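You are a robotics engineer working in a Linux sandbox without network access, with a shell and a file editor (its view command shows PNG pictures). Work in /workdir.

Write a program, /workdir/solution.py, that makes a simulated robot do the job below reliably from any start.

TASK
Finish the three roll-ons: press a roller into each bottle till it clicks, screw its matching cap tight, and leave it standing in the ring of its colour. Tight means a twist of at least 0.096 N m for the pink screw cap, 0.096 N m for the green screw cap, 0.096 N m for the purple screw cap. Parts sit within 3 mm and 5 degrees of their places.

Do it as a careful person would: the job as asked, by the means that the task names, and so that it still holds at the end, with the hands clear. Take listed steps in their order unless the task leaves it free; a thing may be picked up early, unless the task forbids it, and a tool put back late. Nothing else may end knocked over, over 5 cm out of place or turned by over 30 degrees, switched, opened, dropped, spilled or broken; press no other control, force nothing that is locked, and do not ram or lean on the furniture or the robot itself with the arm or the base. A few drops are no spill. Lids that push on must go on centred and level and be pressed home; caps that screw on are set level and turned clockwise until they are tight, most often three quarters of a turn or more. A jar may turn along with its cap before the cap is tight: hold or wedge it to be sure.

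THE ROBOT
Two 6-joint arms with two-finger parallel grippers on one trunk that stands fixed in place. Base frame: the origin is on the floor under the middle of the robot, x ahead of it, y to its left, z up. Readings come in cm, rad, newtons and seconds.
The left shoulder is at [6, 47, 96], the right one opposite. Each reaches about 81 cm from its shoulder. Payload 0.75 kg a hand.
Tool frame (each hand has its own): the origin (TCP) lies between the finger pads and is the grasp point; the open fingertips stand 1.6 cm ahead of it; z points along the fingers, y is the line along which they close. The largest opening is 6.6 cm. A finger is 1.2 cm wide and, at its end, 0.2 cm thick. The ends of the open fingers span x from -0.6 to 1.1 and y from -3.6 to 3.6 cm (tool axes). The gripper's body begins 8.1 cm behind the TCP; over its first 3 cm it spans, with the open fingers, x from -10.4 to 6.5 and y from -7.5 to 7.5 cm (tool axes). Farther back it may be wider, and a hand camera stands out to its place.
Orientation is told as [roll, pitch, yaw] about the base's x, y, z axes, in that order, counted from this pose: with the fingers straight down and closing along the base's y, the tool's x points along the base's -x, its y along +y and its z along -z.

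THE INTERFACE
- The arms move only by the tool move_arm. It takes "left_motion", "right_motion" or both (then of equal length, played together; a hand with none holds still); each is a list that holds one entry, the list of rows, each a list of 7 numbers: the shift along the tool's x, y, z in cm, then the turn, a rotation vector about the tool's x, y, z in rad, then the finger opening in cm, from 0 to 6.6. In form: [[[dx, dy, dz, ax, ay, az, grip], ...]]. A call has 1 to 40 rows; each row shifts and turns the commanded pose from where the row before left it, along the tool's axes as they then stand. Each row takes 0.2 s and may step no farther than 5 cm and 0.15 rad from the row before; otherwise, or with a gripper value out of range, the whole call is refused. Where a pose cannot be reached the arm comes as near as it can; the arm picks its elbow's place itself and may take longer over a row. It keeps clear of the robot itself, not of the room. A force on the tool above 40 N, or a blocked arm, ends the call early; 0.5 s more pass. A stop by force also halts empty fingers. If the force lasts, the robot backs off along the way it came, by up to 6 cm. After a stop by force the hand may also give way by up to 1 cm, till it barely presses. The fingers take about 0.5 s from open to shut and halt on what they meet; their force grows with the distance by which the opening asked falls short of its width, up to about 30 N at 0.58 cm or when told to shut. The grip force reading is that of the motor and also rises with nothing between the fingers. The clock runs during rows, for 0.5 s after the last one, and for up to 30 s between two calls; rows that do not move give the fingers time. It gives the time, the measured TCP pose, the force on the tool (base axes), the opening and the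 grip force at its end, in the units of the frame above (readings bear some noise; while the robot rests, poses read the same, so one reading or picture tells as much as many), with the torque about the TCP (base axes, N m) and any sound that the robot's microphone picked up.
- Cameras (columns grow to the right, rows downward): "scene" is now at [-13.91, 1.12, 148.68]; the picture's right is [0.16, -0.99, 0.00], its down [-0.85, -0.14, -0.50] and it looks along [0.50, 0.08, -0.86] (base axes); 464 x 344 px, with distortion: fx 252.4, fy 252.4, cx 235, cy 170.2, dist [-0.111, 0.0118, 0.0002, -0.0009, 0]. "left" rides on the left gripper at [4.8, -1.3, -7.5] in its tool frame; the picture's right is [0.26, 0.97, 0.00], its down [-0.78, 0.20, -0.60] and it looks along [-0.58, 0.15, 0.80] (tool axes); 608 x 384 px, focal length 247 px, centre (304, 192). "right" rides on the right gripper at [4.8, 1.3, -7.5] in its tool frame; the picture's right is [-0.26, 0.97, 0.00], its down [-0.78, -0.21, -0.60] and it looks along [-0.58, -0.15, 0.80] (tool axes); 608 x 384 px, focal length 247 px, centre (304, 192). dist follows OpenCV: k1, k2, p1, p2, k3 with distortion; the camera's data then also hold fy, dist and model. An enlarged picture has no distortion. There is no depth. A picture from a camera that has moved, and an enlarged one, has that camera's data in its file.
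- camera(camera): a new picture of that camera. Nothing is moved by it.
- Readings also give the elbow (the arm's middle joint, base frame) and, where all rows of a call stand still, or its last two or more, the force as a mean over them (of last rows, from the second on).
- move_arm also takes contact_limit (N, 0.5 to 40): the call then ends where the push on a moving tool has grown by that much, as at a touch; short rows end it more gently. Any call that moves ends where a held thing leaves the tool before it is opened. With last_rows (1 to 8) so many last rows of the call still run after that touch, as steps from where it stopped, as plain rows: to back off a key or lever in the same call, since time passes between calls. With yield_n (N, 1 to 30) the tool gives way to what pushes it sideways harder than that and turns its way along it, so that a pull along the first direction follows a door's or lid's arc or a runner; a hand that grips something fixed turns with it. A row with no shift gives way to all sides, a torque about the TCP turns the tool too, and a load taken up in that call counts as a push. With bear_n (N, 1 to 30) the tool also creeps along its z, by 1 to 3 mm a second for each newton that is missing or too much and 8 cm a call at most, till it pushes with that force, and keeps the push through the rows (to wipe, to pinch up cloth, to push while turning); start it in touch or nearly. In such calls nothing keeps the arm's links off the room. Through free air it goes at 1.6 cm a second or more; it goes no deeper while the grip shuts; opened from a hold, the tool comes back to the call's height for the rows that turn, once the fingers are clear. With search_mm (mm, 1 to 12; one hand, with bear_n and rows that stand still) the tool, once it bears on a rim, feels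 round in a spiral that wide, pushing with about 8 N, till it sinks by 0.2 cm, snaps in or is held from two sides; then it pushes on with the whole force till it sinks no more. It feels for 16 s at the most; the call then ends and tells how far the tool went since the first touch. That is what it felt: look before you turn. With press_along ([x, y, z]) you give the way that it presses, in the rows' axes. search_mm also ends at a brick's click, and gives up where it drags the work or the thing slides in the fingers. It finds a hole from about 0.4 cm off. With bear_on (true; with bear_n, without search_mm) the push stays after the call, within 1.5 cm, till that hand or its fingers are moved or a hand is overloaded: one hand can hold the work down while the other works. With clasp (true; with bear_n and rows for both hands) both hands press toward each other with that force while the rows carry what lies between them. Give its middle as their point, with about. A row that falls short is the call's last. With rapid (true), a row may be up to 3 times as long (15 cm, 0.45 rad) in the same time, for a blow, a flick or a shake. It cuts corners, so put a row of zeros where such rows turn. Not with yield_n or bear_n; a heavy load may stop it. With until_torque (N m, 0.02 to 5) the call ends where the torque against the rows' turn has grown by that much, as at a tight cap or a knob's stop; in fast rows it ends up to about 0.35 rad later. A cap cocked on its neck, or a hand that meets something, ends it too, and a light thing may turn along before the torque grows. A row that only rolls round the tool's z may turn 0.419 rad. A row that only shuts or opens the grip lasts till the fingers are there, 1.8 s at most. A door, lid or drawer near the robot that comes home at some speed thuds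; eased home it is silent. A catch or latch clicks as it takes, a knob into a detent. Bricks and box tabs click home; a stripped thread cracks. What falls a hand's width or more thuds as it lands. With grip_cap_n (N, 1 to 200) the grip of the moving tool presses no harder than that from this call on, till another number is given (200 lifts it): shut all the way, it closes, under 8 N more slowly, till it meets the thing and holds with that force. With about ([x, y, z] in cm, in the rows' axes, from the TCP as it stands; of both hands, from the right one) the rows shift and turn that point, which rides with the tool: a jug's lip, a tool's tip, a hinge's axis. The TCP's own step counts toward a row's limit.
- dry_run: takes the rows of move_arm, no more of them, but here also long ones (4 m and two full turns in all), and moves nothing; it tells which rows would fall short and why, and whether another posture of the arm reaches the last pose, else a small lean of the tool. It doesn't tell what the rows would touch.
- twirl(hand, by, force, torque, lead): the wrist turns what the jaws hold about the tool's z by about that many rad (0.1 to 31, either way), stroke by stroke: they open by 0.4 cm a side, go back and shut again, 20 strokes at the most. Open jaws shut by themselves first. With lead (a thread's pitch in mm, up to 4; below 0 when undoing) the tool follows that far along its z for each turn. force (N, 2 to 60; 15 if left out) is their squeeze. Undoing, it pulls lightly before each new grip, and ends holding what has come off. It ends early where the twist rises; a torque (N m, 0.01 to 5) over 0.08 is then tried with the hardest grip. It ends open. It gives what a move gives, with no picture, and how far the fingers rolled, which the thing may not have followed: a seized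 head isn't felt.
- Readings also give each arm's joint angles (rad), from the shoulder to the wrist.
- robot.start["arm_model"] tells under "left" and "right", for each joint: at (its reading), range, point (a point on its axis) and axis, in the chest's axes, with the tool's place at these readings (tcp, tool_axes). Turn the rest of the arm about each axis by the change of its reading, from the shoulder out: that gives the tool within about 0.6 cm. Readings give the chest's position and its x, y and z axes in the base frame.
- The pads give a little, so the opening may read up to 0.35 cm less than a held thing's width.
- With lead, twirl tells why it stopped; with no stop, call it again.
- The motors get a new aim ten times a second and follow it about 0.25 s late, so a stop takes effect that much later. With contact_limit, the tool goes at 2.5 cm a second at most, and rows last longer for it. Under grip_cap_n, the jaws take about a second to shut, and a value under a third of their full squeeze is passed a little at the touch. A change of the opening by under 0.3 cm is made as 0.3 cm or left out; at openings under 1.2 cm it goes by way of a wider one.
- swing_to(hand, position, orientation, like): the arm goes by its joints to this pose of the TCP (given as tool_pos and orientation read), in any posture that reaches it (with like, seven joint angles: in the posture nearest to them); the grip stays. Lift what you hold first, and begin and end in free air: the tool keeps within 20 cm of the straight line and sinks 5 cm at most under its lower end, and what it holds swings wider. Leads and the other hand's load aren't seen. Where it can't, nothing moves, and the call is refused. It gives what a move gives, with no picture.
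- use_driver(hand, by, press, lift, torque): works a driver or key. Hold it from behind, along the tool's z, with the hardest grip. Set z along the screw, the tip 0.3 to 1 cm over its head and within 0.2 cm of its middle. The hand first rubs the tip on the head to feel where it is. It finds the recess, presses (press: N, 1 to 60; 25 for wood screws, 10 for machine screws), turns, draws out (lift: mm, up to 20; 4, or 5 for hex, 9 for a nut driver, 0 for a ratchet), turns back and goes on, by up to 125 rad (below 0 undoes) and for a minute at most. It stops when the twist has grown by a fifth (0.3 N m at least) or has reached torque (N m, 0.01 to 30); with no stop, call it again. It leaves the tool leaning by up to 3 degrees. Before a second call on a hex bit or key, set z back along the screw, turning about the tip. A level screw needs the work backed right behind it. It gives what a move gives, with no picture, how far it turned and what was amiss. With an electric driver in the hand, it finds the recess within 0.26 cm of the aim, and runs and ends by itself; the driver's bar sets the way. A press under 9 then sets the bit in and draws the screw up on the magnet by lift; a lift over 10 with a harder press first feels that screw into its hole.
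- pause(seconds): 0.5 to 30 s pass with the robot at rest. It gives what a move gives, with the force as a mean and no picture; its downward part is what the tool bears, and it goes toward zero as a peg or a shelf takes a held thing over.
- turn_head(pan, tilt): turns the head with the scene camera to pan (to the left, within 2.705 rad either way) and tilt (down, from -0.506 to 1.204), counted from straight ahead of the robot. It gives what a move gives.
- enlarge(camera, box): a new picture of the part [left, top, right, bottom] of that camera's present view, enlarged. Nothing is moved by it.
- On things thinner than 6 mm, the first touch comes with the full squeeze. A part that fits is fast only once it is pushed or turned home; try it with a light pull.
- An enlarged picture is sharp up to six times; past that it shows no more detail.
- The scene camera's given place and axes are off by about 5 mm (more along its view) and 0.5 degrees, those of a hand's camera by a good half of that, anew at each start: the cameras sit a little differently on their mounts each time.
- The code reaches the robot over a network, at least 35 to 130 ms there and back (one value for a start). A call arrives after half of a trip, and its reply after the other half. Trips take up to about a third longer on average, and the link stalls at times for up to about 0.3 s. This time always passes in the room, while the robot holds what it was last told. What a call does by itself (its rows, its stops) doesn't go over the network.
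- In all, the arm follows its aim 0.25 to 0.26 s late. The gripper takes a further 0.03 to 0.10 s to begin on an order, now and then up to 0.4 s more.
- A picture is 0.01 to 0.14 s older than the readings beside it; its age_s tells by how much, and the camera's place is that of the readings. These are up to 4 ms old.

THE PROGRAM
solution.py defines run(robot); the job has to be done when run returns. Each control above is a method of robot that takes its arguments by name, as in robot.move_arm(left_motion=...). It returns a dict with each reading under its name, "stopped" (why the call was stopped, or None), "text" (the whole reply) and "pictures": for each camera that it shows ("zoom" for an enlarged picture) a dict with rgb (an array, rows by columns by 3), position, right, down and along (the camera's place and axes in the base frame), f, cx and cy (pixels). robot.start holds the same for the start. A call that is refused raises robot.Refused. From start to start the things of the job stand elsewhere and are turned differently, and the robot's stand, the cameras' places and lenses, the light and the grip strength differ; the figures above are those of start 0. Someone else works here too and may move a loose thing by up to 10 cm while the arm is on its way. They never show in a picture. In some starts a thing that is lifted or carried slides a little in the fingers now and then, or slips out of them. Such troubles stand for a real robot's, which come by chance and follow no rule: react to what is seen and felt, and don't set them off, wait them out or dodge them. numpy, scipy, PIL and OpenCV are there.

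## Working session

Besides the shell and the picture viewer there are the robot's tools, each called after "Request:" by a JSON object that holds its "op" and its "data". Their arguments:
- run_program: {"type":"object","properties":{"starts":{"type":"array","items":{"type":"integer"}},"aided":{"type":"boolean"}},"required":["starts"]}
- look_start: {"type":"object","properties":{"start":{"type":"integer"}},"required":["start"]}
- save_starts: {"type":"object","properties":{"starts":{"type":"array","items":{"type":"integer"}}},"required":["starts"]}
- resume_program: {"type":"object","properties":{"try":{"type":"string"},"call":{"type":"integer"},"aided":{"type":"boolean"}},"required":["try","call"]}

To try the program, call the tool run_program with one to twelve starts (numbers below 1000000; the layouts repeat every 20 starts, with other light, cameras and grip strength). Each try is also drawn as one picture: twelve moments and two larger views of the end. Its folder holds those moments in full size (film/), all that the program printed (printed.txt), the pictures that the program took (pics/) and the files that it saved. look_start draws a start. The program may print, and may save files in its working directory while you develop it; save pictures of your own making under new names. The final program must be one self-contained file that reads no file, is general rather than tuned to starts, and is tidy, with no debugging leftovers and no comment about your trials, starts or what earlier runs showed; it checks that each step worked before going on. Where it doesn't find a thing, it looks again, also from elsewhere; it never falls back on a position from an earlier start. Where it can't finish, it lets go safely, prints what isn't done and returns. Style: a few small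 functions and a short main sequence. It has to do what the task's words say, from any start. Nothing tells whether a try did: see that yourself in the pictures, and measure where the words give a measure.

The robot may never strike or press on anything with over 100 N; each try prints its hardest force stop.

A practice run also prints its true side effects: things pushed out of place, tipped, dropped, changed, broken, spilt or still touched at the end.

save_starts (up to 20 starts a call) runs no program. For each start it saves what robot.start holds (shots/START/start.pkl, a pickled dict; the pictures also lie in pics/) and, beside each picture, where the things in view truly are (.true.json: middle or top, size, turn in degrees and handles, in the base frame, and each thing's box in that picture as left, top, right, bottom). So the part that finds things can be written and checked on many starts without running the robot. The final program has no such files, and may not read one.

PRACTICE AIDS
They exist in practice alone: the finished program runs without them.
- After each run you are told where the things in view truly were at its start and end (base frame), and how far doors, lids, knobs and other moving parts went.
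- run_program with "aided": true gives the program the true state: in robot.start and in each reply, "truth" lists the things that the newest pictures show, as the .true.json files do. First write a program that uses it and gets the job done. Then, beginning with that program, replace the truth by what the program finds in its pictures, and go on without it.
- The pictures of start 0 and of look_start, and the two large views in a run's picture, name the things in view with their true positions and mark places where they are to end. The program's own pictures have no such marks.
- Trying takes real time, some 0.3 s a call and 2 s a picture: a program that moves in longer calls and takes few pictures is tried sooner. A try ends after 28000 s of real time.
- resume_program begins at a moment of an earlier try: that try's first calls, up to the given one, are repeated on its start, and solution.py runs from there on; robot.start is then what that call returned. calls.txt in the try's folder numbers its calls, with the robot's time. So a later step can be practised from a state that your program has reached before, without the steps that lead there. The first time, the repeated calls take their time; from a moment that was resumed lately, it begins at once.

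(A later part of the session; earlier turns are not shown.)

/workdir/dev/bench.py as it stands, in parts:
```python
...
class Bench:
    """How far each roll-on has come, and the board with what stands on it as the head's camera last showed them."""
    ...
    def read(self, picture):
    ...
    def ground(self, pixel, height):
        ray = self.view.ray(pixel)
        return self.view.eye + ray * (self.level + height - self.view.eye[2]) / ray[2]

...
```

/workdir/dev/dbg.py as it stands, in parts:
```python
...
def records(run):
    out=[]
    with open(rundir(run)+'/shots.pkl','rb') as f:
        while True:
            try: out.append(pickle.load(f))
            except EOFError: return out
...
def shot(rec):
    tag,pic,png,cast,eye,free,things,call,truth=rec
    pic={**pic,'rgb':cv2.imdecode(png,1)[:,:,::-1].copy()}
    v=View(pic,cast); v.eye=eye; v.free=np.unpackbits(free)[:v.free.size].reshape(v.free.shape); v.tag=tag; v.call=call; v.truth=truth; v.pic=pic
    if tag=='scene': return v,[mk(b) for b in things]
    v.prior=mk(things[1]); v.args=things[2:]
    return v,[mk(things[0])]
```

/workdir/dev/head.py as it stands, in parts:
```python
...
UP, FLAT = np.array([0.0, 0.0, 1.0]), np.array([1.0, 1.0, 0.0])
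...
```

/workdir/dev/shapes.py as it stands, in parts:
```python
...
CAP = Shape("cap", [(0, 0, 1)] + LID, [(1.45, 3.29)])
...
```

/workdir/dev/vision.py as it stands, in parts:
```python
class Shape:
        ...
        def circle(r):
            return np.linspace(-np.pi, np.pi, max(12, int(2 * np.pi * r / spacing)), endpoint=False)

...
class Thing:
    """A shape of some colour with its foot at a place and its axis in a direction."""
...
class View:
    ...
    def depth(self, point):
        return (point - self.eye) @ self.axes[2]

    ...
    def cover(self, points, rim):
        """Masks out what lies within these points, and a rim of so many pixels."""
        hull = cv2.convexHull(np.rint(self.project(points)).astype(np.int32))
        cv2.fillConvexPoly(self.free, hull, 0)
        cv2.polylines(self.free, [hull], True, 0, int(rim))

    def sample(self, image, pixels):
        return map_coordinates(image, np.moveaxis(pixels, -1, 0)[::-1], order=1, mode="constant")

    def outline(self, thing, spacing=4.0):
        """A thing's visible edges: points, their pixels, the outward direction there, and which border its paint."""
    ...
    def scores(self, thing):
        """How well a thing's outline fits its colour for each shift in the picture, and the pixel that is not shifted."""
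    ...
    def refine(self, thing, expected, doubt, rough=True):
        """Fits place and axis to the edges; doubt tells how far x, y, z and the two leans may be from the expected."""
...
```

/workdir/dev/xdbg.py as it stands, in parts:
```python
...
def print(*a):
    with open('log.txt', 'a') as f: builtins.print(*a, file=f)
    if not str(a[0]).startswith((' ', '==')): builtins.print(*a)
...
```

View /workdir/tmp/a.png

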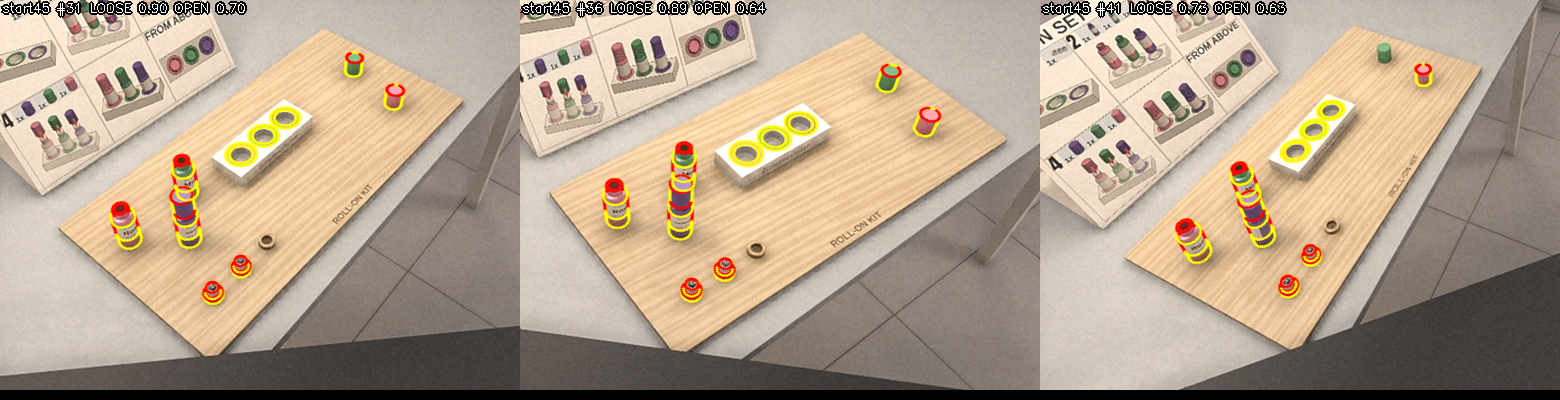

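```bash
cd /workdir && cat > tmp/p5.py <<'E'
import os; os.environ['OMP_NUM_THREADS']='1'; os.environ['OPENBLAS_NUM_THREADS']='1'
for f in 'head vision shapes bench dbg'.split(): exec(open(f'dev/{f}.py').read())
cv2.setNumThreads(1)
from multiprocessing import Pool
import collections
NAMES = {'purple': ('lavender', 'purple'), 'green': ('mint', 'green'), 'pink': ('rose', 'pink'), 'white': ('roller',)}
def contrast(view,thing):
    _,pixels,normals,painted=view.outline(thing,2)
    band=0.2*thing.shape.radius*view.f/view.depth(thing.foot)/(1+2*thing.shape.flat)
    paint=view.paint(thing.colour)*view.free
    return (view.sample(paint,pixels-band*normals)-view.sample(paint,pixels+band*normals))[painted].mean()
LOG=[]
def find(self, shape, colour, least, raised=0.0):
    view, middle = self.view, shape.height / 2
    score = view.scores(Thing(shape, colour, self.edge.mean(0) + UP * raised))[0]
    score *= cv2.dilate(cv2.fillConvexPoly(np.zeros_like(score), self.outline, 1), np.ones((15, 15))) * view.free
    C=[]
    for _ in range(3):
        _, peak, _, pixel = cv2.minMaxLoc(score)
        cv2.circle(score, pixel, 14, 0, -1)
        thing = Thing(shape, colour, self.ground(np.array(pixel), raised + middle) - UP * middle)
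        thing = view.refine(thing, thing, [0.5, 0.5, 0.3, 0.01, 0.01])
        C.append((peak*thing.match,contrast(view,thing)*thing.match,thing))
    LOG.append((shape,colour,C))
    m,_,best=max(C,key=lambda c:c[0])
    if m>(0.4 if shape is CAP else least):
        view.cover(view.outline(best)[0], 5); self.things.append(best); return best
Bench.find=find
def job(run):
    out=[]; k=0
    for i,s in enumerate(records(run)):
        if s[0]!='scene': continue
        k+=1
        if k%2 and '45' not in run: continue
        v,T=shot(s); b=Bench(); LOG.clear()
        for t in T:
            if t.shape.name=='bottle': b.states[t.colour]=t.shape
        b.read(v.pic)
        for shape,colour,C in LOG:
            if shape not in (CAP,): continue
            tr=[t['centre'] for t in v.truth if colour in t['name'] and 'cap' in t['name'] and t['centre'][2]<78]
            for m0,m1,t in C:
                out.append((shape.name,any(np.hypot(*(t.foot-p)[:2])<2.6 for p in tr),m0,m1,run,i,colour,t.foot[:2]))
            if tr and not any(o[1] for o in out[-3:]): print('no candidate',run,i,colour)
    return out
with Pool() as p: R=sum(p.map(job,[d[5:] for d in sorted(glob.glob('runs/03[4-7]_*')+glob.glob('runs/04[2-4]_*'))],1),[])
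best={}
for r in R:
    k=(r[4],r[5],r[6],r[1])
    if k not in best or r[2]>best[k][2]: best[k]=r
for ok in (True,False):
    A=np.array([r[2:4] for r in best.values() if r[1]==ok]); print(ok,len(A),np.percentile(A,[0,1,5,50] if ok else [50,95,99,100],axis=0).T)
for r in sorted([r for r in best.values() if not r[1]],key=lambda r:-r[3])[:6]: print(r[2:])
for r in sorted([r for r in best.values() if r[1]],key=lambda r:r[3])[:4]: print(r[2:])
E
time python tmp/p5.py
```

```text
no candidate 044_start45 31 green
True 419 [[0.39 0.43 0.5  0.67]
 [0.75 0.79 0.86 0.96]]
False 882 [[0.11 0.18 0.2  0.4 ]
 [0.09 0.15 0.17 0.38]]
(np.float64(0.39739791058879176), np.float64(0.37884715369794153), '044_start45', 31, 'green', array([52.06,  8.85]))
(np.float64(0.24596979867367263), np.float64(0.22129449356310085), '044_start43', 31, 'purple', array([40.6 ,  9.09]))
(np.float64(0.24013986478586719), np.float64(0.1890540528781914), '044_start43', 167, 'green', array([58.66, -3.58]))
(np.float64(0.20177986903404), np.float64(0.1838079842616919), '035_start28', 183, 'green', array([57.58, -3.69]))
(np.float64(0.1646415815246761), np.float64(0.18085017237996837), '037_start46', 80, 'green', array([57.37, -3.33]))
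(np.float64(0.19764073757908798), np.float64(0.18018187339016403), '035_start38', 151, 'green', array([57.83, -4.22]))
(np.float64(0.5786582000267068), np.float64(0.751205822864338), '037_start48', 20, 'green', array([ 73.43, -22.3 ]))
(np.float64(0.5294429776532849), np.float64(0.7601746315328658), '036_start41', 45, 'purple', array([ 63.77, -20.25]))
(np.float64(0.5708653223016799), np.float64(0.7787426356344989), '036_start41', 65, 'purple', array([ 63.88, -20.26]))
(np.float64(0.5375534091956198), np.float64(0.7798795915372908), '036_start41', 1, 'purple', array([ 63.8 , -20.25]))
real	4m17.874s
user	7m35.685s
sys	0m3.280s
```

```bash
cd /workdir && cat build.sh && wc -l dev/*.py | tail -30 && cat dev/head.py dev/vision.py
```

```text
#!/bin/bash
# ./build.sh [extra files]   (debug build: ./build.sh dev/xdbg.py)
cd /workdir; cat dev/head.py dev/vision.py dev/shapes.py dev/bench.py dev/hand.py dev/job.py "$@" > solution.py; python -m pyflakes solution.py 2>/dev/null; python -c "import solution"
   36 dev/base0.py
   65 dev/bench.py
   26 dev/calib.py
   37 dev/dbg.py
   11 dev/e1.py
   25 dev/e10.py
   11 dev/e11.py
   38 dev/e12.py
    8 dev/e13.py
   23 dev/e14.py
   22 dev/e2.py
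   21 dev/e3.py
   27 dev/e4.py
   37 dev/e5.py
   14 dev/e6.py
   51 dev/e7.py
  107 dev/e8.py
   22 dev/e9.py
  213 dev/hand.py
   42 dev/head.py
   22 dev/jarm0.py
  410 dev/job.py
   19 dev/kin0.py
   90 dev/lib1.py
   10 dev/mont.py
   24 dev/shapes.py
  249 dev/vision.py
  115 dev/xdbg.py
 1775 total
import cv2
import numpy as np
from scipy.ndimage import gaussian_filter1d, map_coordinates
from scipy.spatial.transform import Rotation

UP, FLAT = np.array([0.0, 0.0, 1.0]), np.array([1.0, 1.0, 0.0])
DOWN = np.diag([-1.0, 1.0, -1.0])
HUES = {"purple": 58, "green": -132, "pink": 7}
WOOD = np.array([0.09, -0.19])


class Trouble(Exception):
    """A step did not go as it should."""


def check(condition, complaint):
    if not condition:
        raise Trouble(complaint)


def unit(v):
    return v / np.maximum(np.linalg.norm(v, axis=-1, keepdims=True), 1e-9)


def turn(vector):
    return Rotation.from_rotvec(vector).as_matrix()


def turn_of(matrix):
    return Rotation.from_matrix(matrix).as_rotvec()


def between(a, b):
    """The shortest rotation vector that takes direction a to direction b."""
    return unit(np.cross(a, b)) * np.arctan2(np.linalg.norm(np.cross(a, b)), a @ b)


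def gap(points, a, b):
    """How far points lie from the line between a and b, as seen from above."""
    points, way = (points - a)[..., :2], (b - a)[..., :2]
    share = np.clip((points * way).sum(-1) / ((way * way).sum(-1) + 1e-9), 0, 1)
    return np.linalg.norm(points - share[..., None] * way, axis=-1)


class Shape:
    """A round body: its profile (radius, height, painted) from foot to top, and circles that show on it."""

    def __init__(self, name, profile, marks=(), dish=0.0):
        self.r, self.z, self.paint = np.array(profile, float).T
        self.z = self.z + 1e-5 * np.arange(len(self.z))
        self.name, self.marks, self.dish = name, marks, dish
        self.height, self.radius, self.flat = self.z[-1], self.r.max(), self.z[-1] < 0.1

    def hit(self, points, directions):
        """Which rays, given in the body's own axes, pass through it, and the paint that they meet."""
        p = points[:, None] + directions[:, None] * np.geomspace(0.05, 16, 90)[:, None]
        reach = np.interp(p[..., 2], self.z, self.r - 0.015, left=-1, right=-1)
        inside = (np.hypot(p[..., 0], p[..., 1]) < reach) & (p[..., 2] < self.height - self.dish)
        heights = p[np.arange(len(p)), inside.argmax(1), 2]
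        return inside.any(1), inside.any(1) * self.paint[np.searchsorted(self.z, heights) - 1]

    def edges(self, eye, spacing):
        """Rows of (point, tangent, outward, painted outline) as seen from eye = (x, 0, z)."""
        normals = unit(np.c_[np.diff(self.z), -np.diff(self.r)])
        rows = []

        def add(r, z, phi, along, normal, paint):
            r, z, phi = np.broadcast_arrays(r, z, phi)
            c, s, one = np.cos(phi), np.sin(phi), np.ones(len(phi))
            tangent = np.c_[-s, c, 0 * s] if along is None else np.c_[along[0] * c, along[0] * s, along[1] * one]
            rows.append(np.c_[r * c, r * s, z, tangent, normal[0] * c, normal[0] * s, normal[1] * one, paint * one])

        def circle(r):
            return np.linspace(-np.pi, np.pi, max(12, int(2 * np.pi * r / spacing)), endpoint=False)

        for i, (nr, nz) in enumerate(normals):
            r, z, length = self.r[i], self.z[i], np.hypot(self.r[i + 1] - self.r[i], self.z[i + 1] - self.z[i])
            cosine = (r - nz / nr * (eye[2] - z)) / eye[0]
            if abs(cosine) < 1 and length > spacing / 2:
                t = np.arange(spacing / 2, length, spacing)
                for side in (1, -1):
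                    add(r - nz * t, z + nr * t, side * np.arccos(cosine), (-nz, nr), (nr, nz), self.paint[i])
            if i and r > 0:
                phi = circle(r)
                facing = [n[0] * (eye[0] * np.cos(phi) - r) + n[1] * (eye[2] - z) > 0 for n in normals[i - 1:i + 1]]
                add(r, z, phi[facing[0] != facing[1]], None, normals[i - 1] + normals[i], self.paint[i - 1:i + 1].max())
        for r, z, *away in self.marks:
            add(r, z, circle(r), None, away or (1, 0), 2 if away else np.nan)
        rows = np.vstack(rows)
        rows = rows[~self.hit(rows[:, :3], unit(eye - rows[:, :3]))[0]]
        rows[:, 9] -= self.hit(rows[:, :3], unit(rows[:, :3] - eye))[1]
        rows[rows[:, 9] < 0, 6:] *= -1
        return rows


class Thing:
    """A shape of some colour with its foot at a place and its axis in a direction."""

    def __init__(self, shape, colour, foot, axis=UP):
        self.shape, self.colour, self.foot, self.axis = shape, colour, np.array(foot, float), unit(np.array(axis, float))
        self.match = 0.0

    def __str__(self):
        return f"the {self.colour} {self.shape.name}"

    def at(self, height):
        return self.foot + height * self.axis

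    def moved(self, rotation, shift):
        return Thing(self.shape, self.colour, rotation @ self.foot + shift, rotation @ self.axis)

    def axes(self, eye):
        y = unit(np.cross(self.axis, eye - self.foot + [1e-6, 2e-6, 0]))
        return np.array([np.cross(y, self.axis), y, self.axis])


def apart(a, b):
    """How far two things stand from each other, as seen from above."""
    return np.hypot(*(a.foot - b.foot)[:2])


def chroma(rgb):
    light = np.log(cv2.GaussianBlur(rgb, (0, 0), 0.8) + 8)
    return light[..., [0, 2]] - light[..., [1]]


def colour_cast(rgb):
    """The tint of a camera, from the yellowest large surface in its picture: the wooden board."""
    tints = chroma(rgb.astype(np.float32))[rgb.max(2) > 70]
    yellow = tints @ unit(WOOD)
    counts, levels = np.histogram(yellow, 100, (-0.2, 0.8))
    share = gaussian_filter1d(counts / len(yellow), 2)
    peaks = [i for i in range(1, 99) if share[i - 1] <= share[i] > max(share[i + 1], 0.003)]
    return np.median(tints[abs(yellow - levels[peaks[-1]]) < 0.05], 0) - WOOD


class View:
    """A picture without distortion, and its camera."""

    def __init__(self, picture, cast, shift=0.0):
        self.rgb = picture["rgb"].astype(np.float32)
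        self.axes = Rotation.from_matrix([picture[k] for k in ("right", "down", "along")]).as_matrix()
        self.eye = np.array(picture["position"]) + shift
        self.f, self.centre = picture["f"], np.array([picture["cx"], picture["cy"]]) - 0.5
        self.tint = chroma(self.rgb) - cast
        self.free = np.ones(self.rgb.shape[:2], np.uint8)

    def project(self, points):
        p = (points - self.eye) @ self.axes.T
        return p[..., :2] / np.maximum(p[..., 2:], 0.5) * self.f + self.centre

    def ray(self, pixel):
        return np.append((pixel - self.centre) / self.f, 1) @ self.axes

    def depth(self, point):
        return (point - self.eye) @ self.axes[2]

    def paint(self, colour):
        """How much each pixel looks like that colour, from 0 to 1."""
        a, b = self.tint[..., 0], self.tint[..., 1]
        if colour == "white":
            return np.clip((0.32 - np.hypot(a, b)) / 0.2, -1, 1)
        c, s = np.cos(np.radians(HUES[colour])), np.sin(np.radians(HUES[colour]))
        return np.clip((a * c + b * s - 1.3 * abs(b * c - a * s) - 0.06) / 0.12, 0, 1)

    def stain(self, colour):
        """Like paint, but it takes in the parts of a thing that mirror the board."""
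        if colour == "white":
            return self.paint(colour)
        away = unit(WOOD[::-1] * [-1, 1]) * (-1 if colour == "green" else 1)
        return np.clip((self.tint @ away - 0.04) / 0.16, 0, 1)

    def cover(self, points, rim):
        """Masks out what lies within these points, and a rim of so many pixels."""
        hull = cv2.convexHull(np.rint(self.project(points)).astype(np.int32))
        cv2.fillConvexPoly(self.free, hull, 0)
        cv2.polylines(self.free, [hull], True, 0, int(rim))

    def sample(self, image, pixels):
        return map_coordinates(image, np.moveaxis(pixels, -1, 0)[::-1], order=1, mode="constant")

    def outline(self, thing, spacing=4.0):
        """A thing's visible edges: points, their pixels, the outward direction there, and which border its paint."""
        axes = thing.axes(self.eye)
        size = max(self.depth(thing.at(thing.shape.height / 2)), 3) / self.f
        rows = thing.shape.edges(axes @ (self.eye - thing.foot), np.clip(spacing * size, 0.03, 0.3))
        points = rows[:, :3] @ axes + thing.foot
        pixels = self.project(points)
        tangent, outward = (self.project(points + 0.01 * rows[:, k:k + 3] @ axes) - pixels for k in (3, 6))
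        normals = unit(tangent)[:, ::-1] * [1, -1]
        normals *= np.where((normals * outward).sum(1) < 0, -1, 1)[:, None]
        return points, pixels, normals, rows[:, 9] > 0

    def scores(self, thing):
        """How well a thing's outline fits its colour for each shift in the picture, and the pixel that is not shifted."""
        _, pixels, normals, painted = self.outline(thing, 2)
        pixels, normals = pixels[painted], normals[painted]
        size = thing.shape.radius * self.f / self.depth(thing.at(thing.shape.height / 2))
        shrink = min(1.0, 14 / size)
        band = 0.2 if thing.shape.flat else 0.3
        middle = self.project(thing.at(thing.shape.height / 2))
        reach = int(abs(pixels - middle).max() * shrink) + 7
        mask = np.zeros((2 * reach + 1, 2 * reach + 1), np.float32)
        for offset in (-band, -band / 2, band / 2, band):
            spots = np.rint((pixels - middle + normals * offset * size / (1 + thing.shape.flat)) * shrink).astype(int) + reach
            np.add.at(mask, (spots[:, 1], spots[:, 0]), -np.sign(offset) / (2 * len(pixels)))
        paint = cv2.resize(self.paint(thing.colour) * self.free, None, fx=shrink, fy=shrink, interpolation=cv2.INTER_AREA)
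        score = cv2.filter2D(paint, -1, mask, borderType=cv2.BORDER_CONSTANT)
        return cv2.resize(score, self.free.shape[::-1], interpolation=cv2.INTER_CUBIC), middle

    def search(self, thing, within):
        """The ray along which a thing's colour shows best, within so many cm of its place."""
        middle = thing.at(thing.shape.height / 2)
        depth, (rows, columns), peaks = self.depth(middle), np.indices(self.free.shape), []
        for deeper in np.array([-1, 0, 1]) * min(0.5 * within / depth, 0.12):
            score, (u, v) = self.scores(thing.moved(np.eye(3), (middle - self.eye) * deeper))
            peaks.append(cv2.minMaxLoc(score - 0.15 * (np.hypot(columns - u, rows - v) * depth / self.f / within) ** 4)[1::2])
        return self.ray(np.array(max(peaks)[1]))

    def nearest_edges(self, pixels, normals, reach, paint, painted, rough):
        """How far out along each normal the best edge lies, how strong it is, and whether it is in plain view."""
        steps = np.arange(-np.ceil(reach) - 5, np.ceil(reach) + 6)
        sideways = normals[:, None, None, ::-1] * [1, -1] * np.array([-1.5, 0, 1.5])[:, None]
        spots = pixels[:, None, None] + normals[:, None, None] * steps[:, None, None] + sideways

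        def slope(layer, blur):
            return gaussian_filter1d(self.sample(layer, spots).mean(2), blur, order=1)

        border = np.maximum(-slope(paint, 1.6), 0) / 0.06
        strength = border if rough else np.linalg.norm([slope(self.rgb[..., k], 1.0) for k in range(3)], axis=0) / 3
        crest = (strength >= np.roll(strength, 1, 1)) & (strength >= np.roll(strength, -1, 1)) & (abs(steps) <= reach + 0.5)
        merit = crest * np.sqrt(strength) * np.exp(-0.5 * (steps / reach) ** 2)
        merit[painted] *= np.clip(border[painted], 0.1, 1)
        n, k = np.arange(len(pixels)), np.clip(merit.argmax(1), 1, len(steps) - 2)
        before, peak, after = (strength[n, k + d] for d in (-1, 0, 1))
        found = steps[k] + np.clip(0.5 * (before - after) / np.minimum(before - 2 * peak + after, -1e-6), -0.5, 0.5)
        clear = self.sample(self.free, pixels + normals * found[:, None]) * self.sample(self.free, pixels) > 0
        return found, np.clip(peak - 0.3, 0, 1) * (merit[n, k] > 0) * clear, clear

    def refine(self, thing, expected, doubt, rough=True):
        """Fits place and axis to the edges; doubt tells how far x, y, z and the two leans may be from the expected."""
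        height = thing.shape.height / 2
        size = thing.shape.radius * self.f / self.depth(thing.at(height))
        paint = self.stain(thing.colour)
        for stage, reach in enumerate([0.25, 0.18, 0.12, 0.08] * rough + [0.08, 0.06, 0.04, 0.03, 0.03], -4 * rough):
            reach = max(size * reach, 1.5)
            points, pixels, normals, painted = self.outline(thing)
            if stage < 0:
                points, pixels, normals, painted = points[painted], pixels[painted], normals[painted], painted[painted]
            found, weight, clear = self.nearest_edges(pixels, normals, reach, paint, painted, stage < 0)
            middle, across = thing.at(height), thing.axes(self.eye)[:2]
            ways = [*np.eye(3), *(np.cross(a, points - middle) for a in across)]
            slope = np.array([((self.project(points + 1e-3 * w) - pixels) * normals).sum(1) / 1e-3 for w in ways]).T
            hold = np.array(doubt) ** -2.0 * (0.05 * size ** 2 if stage < 0 else 4)
            back = np.r_[expected.at(height) - middle, across @ between(thing.axis, expected.axis)]
            step = np.zeros(5)
            for spread in np.geomspace(reach, max(reach / 4, 0.6), 6):
                w = weight / (1 + ((found - slope @ step) / spread) ** 2) ** 2
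                step = np.linalg.solve(slope.T * w @ slope + np.diag(hold), slope.T * w @ found + hold * back)
            axis = turn(step[3:] @ across) @ thing.axis
            thing = Thing(thing.shape, thing.colour, middle + step[:3] - height * axis, axis)
        close = abs(found - slope @ step) < max(1.0, 0.015 * size)
        thing.match = (close * (weight > 0.2)).sum() / max(clear.sum(), 0.35 * len(clear), 1)
        return thing

    def locate(self, thing, within, rise, lean):
        """Finds a thing that may be off by within across, by rise in height and by lean (rad), from several starts."""
        ray, middle = self.search(thing, within), thing.at(thing.shape.height / 2)
        doubt = np.array([within, within, rise, lean, lean])
        spread = np.linalg.norm(ray / doubt[:3]) ** -1
        depth = ray / doubt[:3] ** 2 @ (middle - self.eye) * spread ** 2
        starts = [thing.moved(np.eye(3), self.eye + ray * (depth + k * spread) - middle) for k in (0, -0.8, 0.8)]
        across, top = thing.axes(self.eye)[:2], starts[0].at(0.8 * thing.shape.height)
        for angle in np.arange(6 * (lean > 0.04)) * np.pi / 3:
            leaning = turn(0.9 * lean * np.array([np.sin(angle), np.cos(angle)]) @ across)
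            starts.append(starts[0].moved(leaning, top - leaning @ top))
        best = max((self.refine(start, thing, doubt) for start in starts), key=lambda t: t.match)
        return self.refine(best, thing, doubt, rough=False)

    def follow(self, load):
        """Finds a thing in the fingers, where it may have slid down or swung, but can't have moved sideways."""
        def merit(thing):
            return thing.match - 0.5 * np.linalg.norm(np.cross(thing.axis, load.at(load.shape.height / 2) - thing.foot))

        best = self.refine(load, load, [0.2, 0.2, 0.5, 0.06, 0.06], rough=False)
        for slide, lean in [(0, 0.04), (0.5, 0.04), (0, 0.25)] + [(s, 0.04) for s in np.arange(1.2, load.shape.height / 2, 0.7)]:
            if best.match < 0.72:
                start = load.moved(np.eye(3), -slide * load.axis)
                found = max(self.locate(start, 0.3, 0.5, lean), self.refine(start, start, [0.2, 0.2, 0.5, 0.06, 0.06]), key=merit)
                best = found if merit(found) > merit(best) + 0.03 else best
        return best
```

```bash
cd /workdir && cat dev/shapes.py dev/bench.py dev/hand.py
```

```text
BOARD_LENGTH, STAND_TOP, WELL_DEPTH = 64.0, 2.6, 1.5
ROLLER_REST, ROLLER_SEAT, CAP_REST, CAP_SEAT = 7.13, 6.98, 7.0, 6.55
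BALL = [(0.78 * np.cos(a), 1.76 + 0.78 * np.sin(a), 1) for a in (0.6, 0.8, 1.0, 1.2, 1.4)] + [(0, 2.54, 1)]
HOUSING = [(1.05, 0.7, 1), (1.05, 0.9, 1), (0.975, 0.94, 1), (0.975, 1.71, 1), (0.83, 2.035, 1), (0.72, 2.035, 1)] + BALL
COLLARS = [(1.05, 0.9), (0.975, 0.94), (0.83, 2.035)]
BODY = [(0, 0, 1), (1.505, 0, 1), (1.6, 0.1, 1), (1.6, 2.17, 0), (1.6, 5.39, 1), (1.6, 5.95, 1), (1.487, 6.256, 1), (1.04, 6.41, 1)]
LABEL = [(1.61, 2.17, 0, 1), (1.61, 5.39, 0, -1)]
LID = [(1.41, 0, 1), (1.45, 0.045, 1), (1.45, 3.29, 1), (1.297, 3.447, 1), (0, 3.447, 1)]

ROLLER = Shape("roller", [(0, 0, 1), (0.63, 0, 1), (0.74, 0.15, 1), (0.74, 0.7, 1)] + HOUSING, COLLARS)
CUPPED = Shape("roller", [(0, -0.2, -1), (1.3, -0.2, -1), (1.3, 0.636, -1), (1.244, 0.7, -1)] + HOUSING,
               COLLARS + [(1.3, 0.636), (1.05, 0.7, 0, -1)])
CAP = Shape("cap", [(0, 0, 1)] + LID, [(1.45, 3.29)])
RING = Shape("ring", [(0, 0, 1), (2.45, 0, 1), (2.45, 0.01, 1), (0, 0.01, 1)], [(1.858, 0.02, -1, 0)])
STAND = Shape("stand", [(0, 0, 1), (3.5, 0, 1), (3.5, STAND_TOP, 1), (0, STAND_TOP, 1)])
TRUNK = Shape("bottle", BODY + [(0, 6.41, 1)], LABEL)
OPEN = Shape("bottle", BODY + [(1.04, 7.5, 1), (1.055, 7.64, 1), (1.0, 7.68, 1), (0, 7.68, 1)],
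             LABEL + [(0.748, 7.615), (1.055, 7.64)], dish=0.14)
PLUGGED, LOADED = (Shape("bottle", BODY + [(r, z + seat, 0) for r, z, _ in HOUSING],
                         LABEL + [(1.05, 7.68, 0, 1), (0.83, seat + 2.035)]) for seat in (ROLLER_REST, ROLLER_SEAT))
LOOSE, TIGHT = (Shape("bottle", BODY + [(1.04, seat, 1)] + [(r, z + seat, 1) for r, z, _ in LID], LABEL + [(1.45, seat + 3.29)])
                for seat in (CAP_REST, CAP_SEAT))


def board_outline(rgb):
    """The pixels round the largest patch of wood."""
    wood = np.linalg.norm(chroma(rgb.astype(np.float32)) - colour_cast(rgb) - WOOD, axis=2) < 0.09
    wood = cv2.morphologyEx((wood & (rgb.max(2) > 60)).astype(np.uint8), cv2.MORPH_OPEN, np.ones((3, 3)))
    patches = cv2.findContours(wood, cv2.RETR_EXTERNAL, cv2.CHAIN_APPROX_SIMPLE)[0]
    return cv2.convexHull(max(patches, key=cv2.contourArea))


class Bench:
    """How far each roll-on has come, and the board with what stands on it as the head's camera last showed them."""

    def __init__(self):
        self.states, self.rings = dict.fromkeys(HUES, OPEN), dict.fromkeys(HUES)
        self.cup, self.slid = None, np.zeros(3)

    def read(self, picture):
        self.view, self.things = View(picture, colour_cast(picture["rgb"])), []
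        self.outline = board_outline(picture["rgb"])
        rays = np.array([self.view.ray(pixel) for pixel in self.outline[:, 0]])
        self.level = self.view.eye[2] - BOARD_LENGTH / max(cv2.minAreaRect((rays[:, :2] / rays[:, 2:]).astype(np.float32))[1])
        self.edge = np.array([self.ground(pixel, 0) for pixel in self.outline[:, 0]])
        self.bottles = {colour: self.find(self.states[colour] or TIGHT, colour, 0.15) for colour in HUES}
        self.caps = {colour: self.find(CAP, colour, 0.46) for colour in HUES}
        self.rings = {colour: self.find(RING, colour, 0.06, STAND_TOP) or self.rings[colour] for colour in HUES}
        for ring in filter(None, self.rings.values()):
            self.view.cover(self.view.outline(Thing(STAND, ring.colour, ring.at(-STAND_TOP)))[0], 3)
        self.rollers = list(filter(None, [self.find(CUPPED, "white", 0.15, 0.2) for _ in HUES]))

    def ground(self, pixel, height):
        ray = self.view.ray(pixel)
        return self.view.eye + ray * (self.level + height - self.view.eye[2]) / ray[2]

    def find(self, shape, colour, least, raised=0.0):
        """The likeliest thing of a kind on the board, if any; it is masked out for the searches that follow."""
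        view, middle = self.view, shape.height / 2
        score = view.scores(Thing(shape, colour, self.edge.mean(0) + UP * raised))[0]
        score *= cv2.dilate(cv2.fillConvexPoly(np.zeros_like(score), self.outline, 1), np.ones((15, 15))) * view.free
        best = None
        for _ in range(3):
            _, peak, _, pixel = cv2.minMaxLoc(score)
            cv2.circle(score, pixel, 14, 0, -1)
            thing = Thing(shape, colour, self.ground(np.array(pixel), raised + middle) - UP * middle)
            thing = view.refine(thing, thing, [0.5, 0.5, 0.3, 0.01, 0.01])
            if peak * thing.match > least:
                best, least = thing, peak * thing.match
        if best:
            best.merit = least
            view.cover(view.outline(best)[0], 5)
            self.things.append(best)
        return best

    def nearest_first(self, point):
        return sorted(HUES, key=lambda c: sum(np.linalg.norm(t.foot - point) for t in (self.bottles[c], self.caps[c]) if t))

    def others(self, thing):
        return [other for other in self.things if apart(other, thing) > 2.2]

    def top(self, thing):
        return thing.at(thing.shape.height)[2] - self.level

    def clearance(self, load, a, b):
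        """How high over the board a thing has to go to pass all others between two places."""
        return max([0] + [self.top(other) for other in self.others(load) if gap(other.foot, a, b) < other.shape.radius + 3])


FINGER = np.array([[1.24, 1.22, -0.5], [0.81, 0.31, 1.6], [0.81, 0, 1.6], [-0.14, 0, 1.6], [-1.26, 0.31, -1.5],
                   [-2.3, 0.6, -4.5], [2.0, 3.0, -4.5], [2.0, 0.3, -4.5]])
STIFFNESS = np.array([45, 300, 330, 20, 50, 20])
SHOULDER_END = 1.22


class Hand:
    """One arm with its camera: where it is read to be, and the joint angles that it was last told."""

    def __init__(self, robot, side):
        self.robot, self.side = robot, side
        model, chest = robot.start["arm_model"][side], np.array(robot.start["chest position"])
        self.zero, self.pivots, self.hinges = (np.delete(model[k], 2, 0) for k in ("at", "point", "axis"))
        self.pivots, self.hinges = self.pivots + chest, unit(self.hinges)
        self.home = np.array(model["tcp"]) + chest, Rotation.from_matrix(np.transpose(model["tool_axes"])).as_matrix()
        self.rest = self.pivots[1] + [22, 0, 7]
        self.slack = np.array([[-3, -40, -8, -3, -8, -4], [3, -4, 4, 3, 0, 4]]) / 1000
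        self.lens = self.cast = self.mount = self.bias = self.mate = None
        self.held = self.source = self.stance = self.clicked = None
        self.read(robot.start)
        self.told, self.grip = self.joints, 6.6

    def read(self, reply):
        self.reply, self.opening = reply, reply[self.side + "_opening"]
        self.push, self.twist = reply[self.side + "_force"][2], reply[self.side + "_wrist_torque"][2]
        self.clicked = self.clicked or "snap" in reply["text"]
        self.pos = np.array(reply[self.side + "_tool_pos"])
        self.rot = Rotation.from_euler("xyz", reply[self.side + "_orientation"]).as_matrix() @ DOWN
        self.joints = self.inverse(self.pos, self.rot, np.delete(reply[self.side + "_joint angles"], 2))
        if "commanded pose is now" in reply["text"] or self.side + " hand out of reach" in reply["text"]:
            self.told = self.joints + self.slack.mean(0)

    def note(self, reply):
        self.read(reply)
        self.mate.read(reply)
        check(not reply.get("stopped"), reply.get("stopped"))

    def forward(self, joints):
        """The tool's place and axes at these joint angles, and how they change with each."""
        rot, shift, hinges, pivots = np.eye(3), np.zeros(3), [], []
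        for hinge, pivot, angle in zip(self.hinges, self.pivots, joints - self.zero):
            hinges.append(rot @ hinge)
            pivots.append(rot @ pivot + shift)
            rot = rot @ turn(hinge * angle)
            shift = pivots[-1] - rot @ pivot
        pos = rot @ self.home[0] + shift
        return pos, rot @ self.home[1], np.c_[np.cross(hinges, pos - pivots), hinges].T

    def inverse(self, pos, rot, joints):
        weights = np.array([1, 1, 1, 20, 20, 20])
        for _ in range(30):
            now, axes, rates = self.forward(joints)
            miss, rates = weights * np.r_[pos - now, turn_of(rot @ axes.T)], weights[:, None] * rates
            if abs(miss).max() < 1e-3:
                break
            step = np.linalg.solve(rates.T @ rates + 0.01 * np.eye(6), rates.T @ miss)
            joints = joints + step * min(1, 0.3 / abs(step).max())
        return joints

    def heading(self, point):
        """Axes whose x points from the shoulder toward a place."""
        way = point - self.pivots[0]
        return turn(UP * np.arctan2(way[1], way[0]))

    def facing(self, point, tilt, roll=0.0):
        """Tool axes that point away from the shoulder, tilted from straight down."""
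        return self.heading(point) @ turn([0, -tilt, 0]) @ DOWN @ turn([0, 0, roll])

    def posture(self, pos, rot):
        tilt = np.arccos(np.clip(-rot[2, 2], -1, 1))
        roll = turn_of(self.facing(pos, tilt).T @ rot)[2]
        return self.inverse(pos, rot, np.array([turn_of(self.heading(pos))[2], 0.6, 1.3, 0, 1.2 - tilt, roll]))

    def ease(self, poses):
        """How far the arm stays from the shoulder's end and from a straight elbow or wrist, at the worst of these poses."""
        joints = np.array([self.posture(*pose) for pose in poses])
        return min(0.5, *(5 * (SHOULDER_END - joints[:, 1])), *(joints[:, 2] - 0.25), *joints[:, 4])

    def best_tilt(self, points, least):
        """The tilt that is easiest at all of these points."""
        return max(np.arange(least, 0.87, 0.03), key=lambda tilt: self.ease([(p, self.facing(p, tilt)) for p in points]))

    def hold(self, thing):
        self.held = thing.moved(self.rot.T, -self.pos @ self.rot)

    def load(self):
        return self.held.moved(self.rot, self.pos)

    def swing(self, pos, rot):
        before, self.told = self.joints, self.posture(pos, rot)
        pos, rot, _ = self.forward(self.told)
        self.note(self.robot.swing_to(hand=self.side, position=pos.tolist(), like=np.insert(self.told, 2, 0).tolist(),
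                                      orientation=Rotation.from_matrix(rot @ DOWN).as_euler("xyz").tolist()))
        self.learn((self.joints - before) * (abs(self.joints - before) > 0.03), before)

    def steer(self, *goals, pace=1.0):
        """Tells the joints these angles one after the other; pace is in cm a row."""
        rows = []
        for goal in goals:
            (pos, rot, _), (end, axes, _) = self.forward(self.told), self.forward(goal)
            twist = turn_of(rot.T @ axes)
            count = int(max(np.linalg.norm(end - pos) / pace, np.linalg.norm(twist) / 0.12)) + 1
            rows += [[*((end - pos) @ rot @ turn(twist * i / count) / count), *(twist / count), self.grip] for i in range(count)]
            self.told = goal
        self.play(rows + [[0] * 6 + [self.grip]])

    def play(self, rows, **options):
        for first in range(0, len(rows), 40):
            self.note(self.robot.move_arm(**{self.side + "_motion": [np.array(rows[first:first + 40]).tolist()]}, **options))

    def glide(self, pos, rot, pace=1.0):
        """Moves the tool to a pose as read, first taking up the slack of each joint that has to turn."""
        before, rates, self.bias = self.joints, self.forward(self.joints)[2], None
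        way = self.inverse(pos, rot, before) - before
        check((before + way)[2] > 0.2 and np.linalg.norm(self.forward(before + way)[0] - pos) < 0.1, "a place is out of reach")
        if np.linalg.norm(pos - self.pos) < 0.4 and np.linalg.norm(turn_of(rot @ self.rot.T)) < 0.015:
            way = np.r_[np.linalg.solve(rates[:3, :3], pos - self.pos), 0, 0, 0]
        lead, asked = self.told - before, abs(way) > [0.0005, 0.001, 0.001, 0.003, 0.003, 0.004]
        taut = np.where(way > 0, np.maximum(lead, self.slack[1]), np.minimum(lead, self.slack[0]))
        taut = before + np.where(asked, taut, lead)
        self.steer(taut, taut + way, pace=pace)
        self.learn(way * asked, before)

    def learn(self, way, before):
        """Notes by how much each joint lags when it turns that way."""
        lead = self.told - self.joints
        for joint in np.flatnonzero((way != 0) & (abs(lead - self.slack.mean(0)) < 0.04) & (self.push < 5)):
            side = int(way[joint] > 0)
            moved = (self.joints - before)[joint] * np.sign(way[joint]) > 0.002
            self.slack[side, joint] += (0.6 if moved else 1.0) * (lead[joint] - self.slack[side, joint])

    def reach(self, pos, rot, near=0.06, height=0.15, pace=1.0):
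        """Glides to a pose until the tool is that near across and in height; a miss in height alone is let be."""
        for attempt in range(8):
            miss = pos - self.pos
            if attempt and np.hypot(*miss[:2]) < near and abs(miss[2]) < height and np.linalg.norm(turn_of(rot @ self.rot.T)) < 0.02:
                return True
            self.glide(pos - UP * miss[2] * (attempt and abs(miss[2]) < height / 2), rot, pace)
        return False

    def press(self, pos, rot, force):
        """Holds a pose while pushing with a force; the aim is bent by as much as the soft joints give."""
        hold = self.inverse(pos, rot, self.joints)
        rates = self.forward(hold)[2]
        if self.bias is None:
            self.bias = np.r_[self.told[0] - self.joints[0], self.slack[1, 1], self.slack.mean(0)[2:]]
        self.steer(hold + self.bias + force @ rates[:3] / 100 / STIFFNESS, pace=0.3)
        miss, twist = pos - self.pos, turn_of(rot @ self.rot.T)
        miss, twist = (v - unit(force) * (v @ unit(force)) for v in (miss, twist))
        self.bias = self.bias + np.clip(0.7 * np.linalg.solve(rates, np.r_[miss, twist]), -0.01, 0.01)

    def relax(self):
        """Lets the joints rest where they are, so that the hand pushes on nothing."""
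        self.steer(self.joints + self.slack.mean(0))

    def parked(self):
        return np.linalg.norm(self.pos - self.rest) < 3

    def park(self):
        """Rises, and goes aside where it hides nothing from the head."""
        if self.pos[2] < self.rest[2] - 10:
            self.glide(np.r_[self.pos[:2], self.rest[2] - 9], self.rot, 2.5)
        if not self.parked():
            self.swing(self.rest, self.facing(self.rest, 0))

    def jaws(self, opening, force=200):
        self.grip = opening
        self.play([[0.0] * 6 + [opening]] * 3, grip_cap_n=force)

    def fingers(self):
        """The corners of both fingers in the tool's axes."""
        return [(FINGER + [0, self.opening / 2, 0]) * [1, side, 1] for side in (1, -1)]

    def calibrate(self):
        """Takes the camera's tint from the board, and its true place from the outline of the fingers."""
        self.note(self.robot.pause(seconds=1))
        picture = self.robot.camera(camera=self.side)["pictures"][self.side]
        self.lens = {**picture, **{k: picture[k] @ self.rot for k in ("right", "down", "along")}}
        self.lens["position"] = (picture["position"] - self.pos) @ self.rot
        self.cast, self.mount = colour_cast(picture["rgb"]), np.zeros(3)
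        view = View(self.lens, self.cast)
        points, normals = [], []
        for corners, side in zip(self.fingers(), (-1, 1)):
            for i, count in ((0, 14), (2, 6), (3, 14)):
                points += list(corners[i] + np.outer(np.linspace(0.15, 0.9, count), corners[i + 1] - corners[i]))
                normals += [unit(view.project(corners[i + 1]) - view.project(corners[i]))[::-1] * [side, -side]] * count
        grid, light = np.mgrid[-1:1:11j, -1:1:11j, -1:1:11j].reshape(3, -1).T, view.rgb.max(2)
        for span, band in ((0.9, 5), (0.27, 2.5), (0.08, 1.2), (0.03, 1.0)):
            shifts = self.mount + grid * span
            pixels = view.project(points - shifts[:, None])
            step = sum(np.sign(b) * view.sample(light, pixels + b * np.array(normals)) for b in band * np.array([-1, -0.5, 0.5, 1]))
            self.mount = shifts[step.sum(1).argmax()]

    def look(self, things, margin):
        """An enlarged picture of these things, with the fingers masked out."""
        wide = View(self.lens, 0, self.mount)
        ends = np.array([(t.at(h) - self.pos) @ self.rot for t in things for h in (0, t.shape.height)])
        room = (max(t.shape.radius for t in things) + margin) * wide.f / np.maximum(wide.depth(ends), 5)[:, None]
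        size = np.array(wide.free.shape[::-1])
        low, high = (np.clip(edge, 0, size) for edge in ((wide.project(ends) - room).min(0), (wide.project(ends) + room).max(0)))
        half = size / 2 * max(*((high - low) / size), 1 / 5)
        middle = np.clip((low + high) / 2, half, size - half)
        picture = self.robot.enlarge(camera=self.side, box=np.rint(np.r_[middle - half, middle + half]).astype(int).tolist())
        view = View(picture["pictures"]["zoom"], self.cast)
        self.rot = Rotation.from_matrix(view.axes.T @ wide.axes).as_matrix()
        self.pos = view.eye - self.rot @ self.lens["position"]
        self.joints = self.inverse(self.pos, self.rot, self.joints)
        view.eye = view.eye + self.rot @ self.mount
        for corners in self.fingers():
            view.cover(self.pos + corners @ self.rot.T, 5 + view.f / 100)
        return view
```

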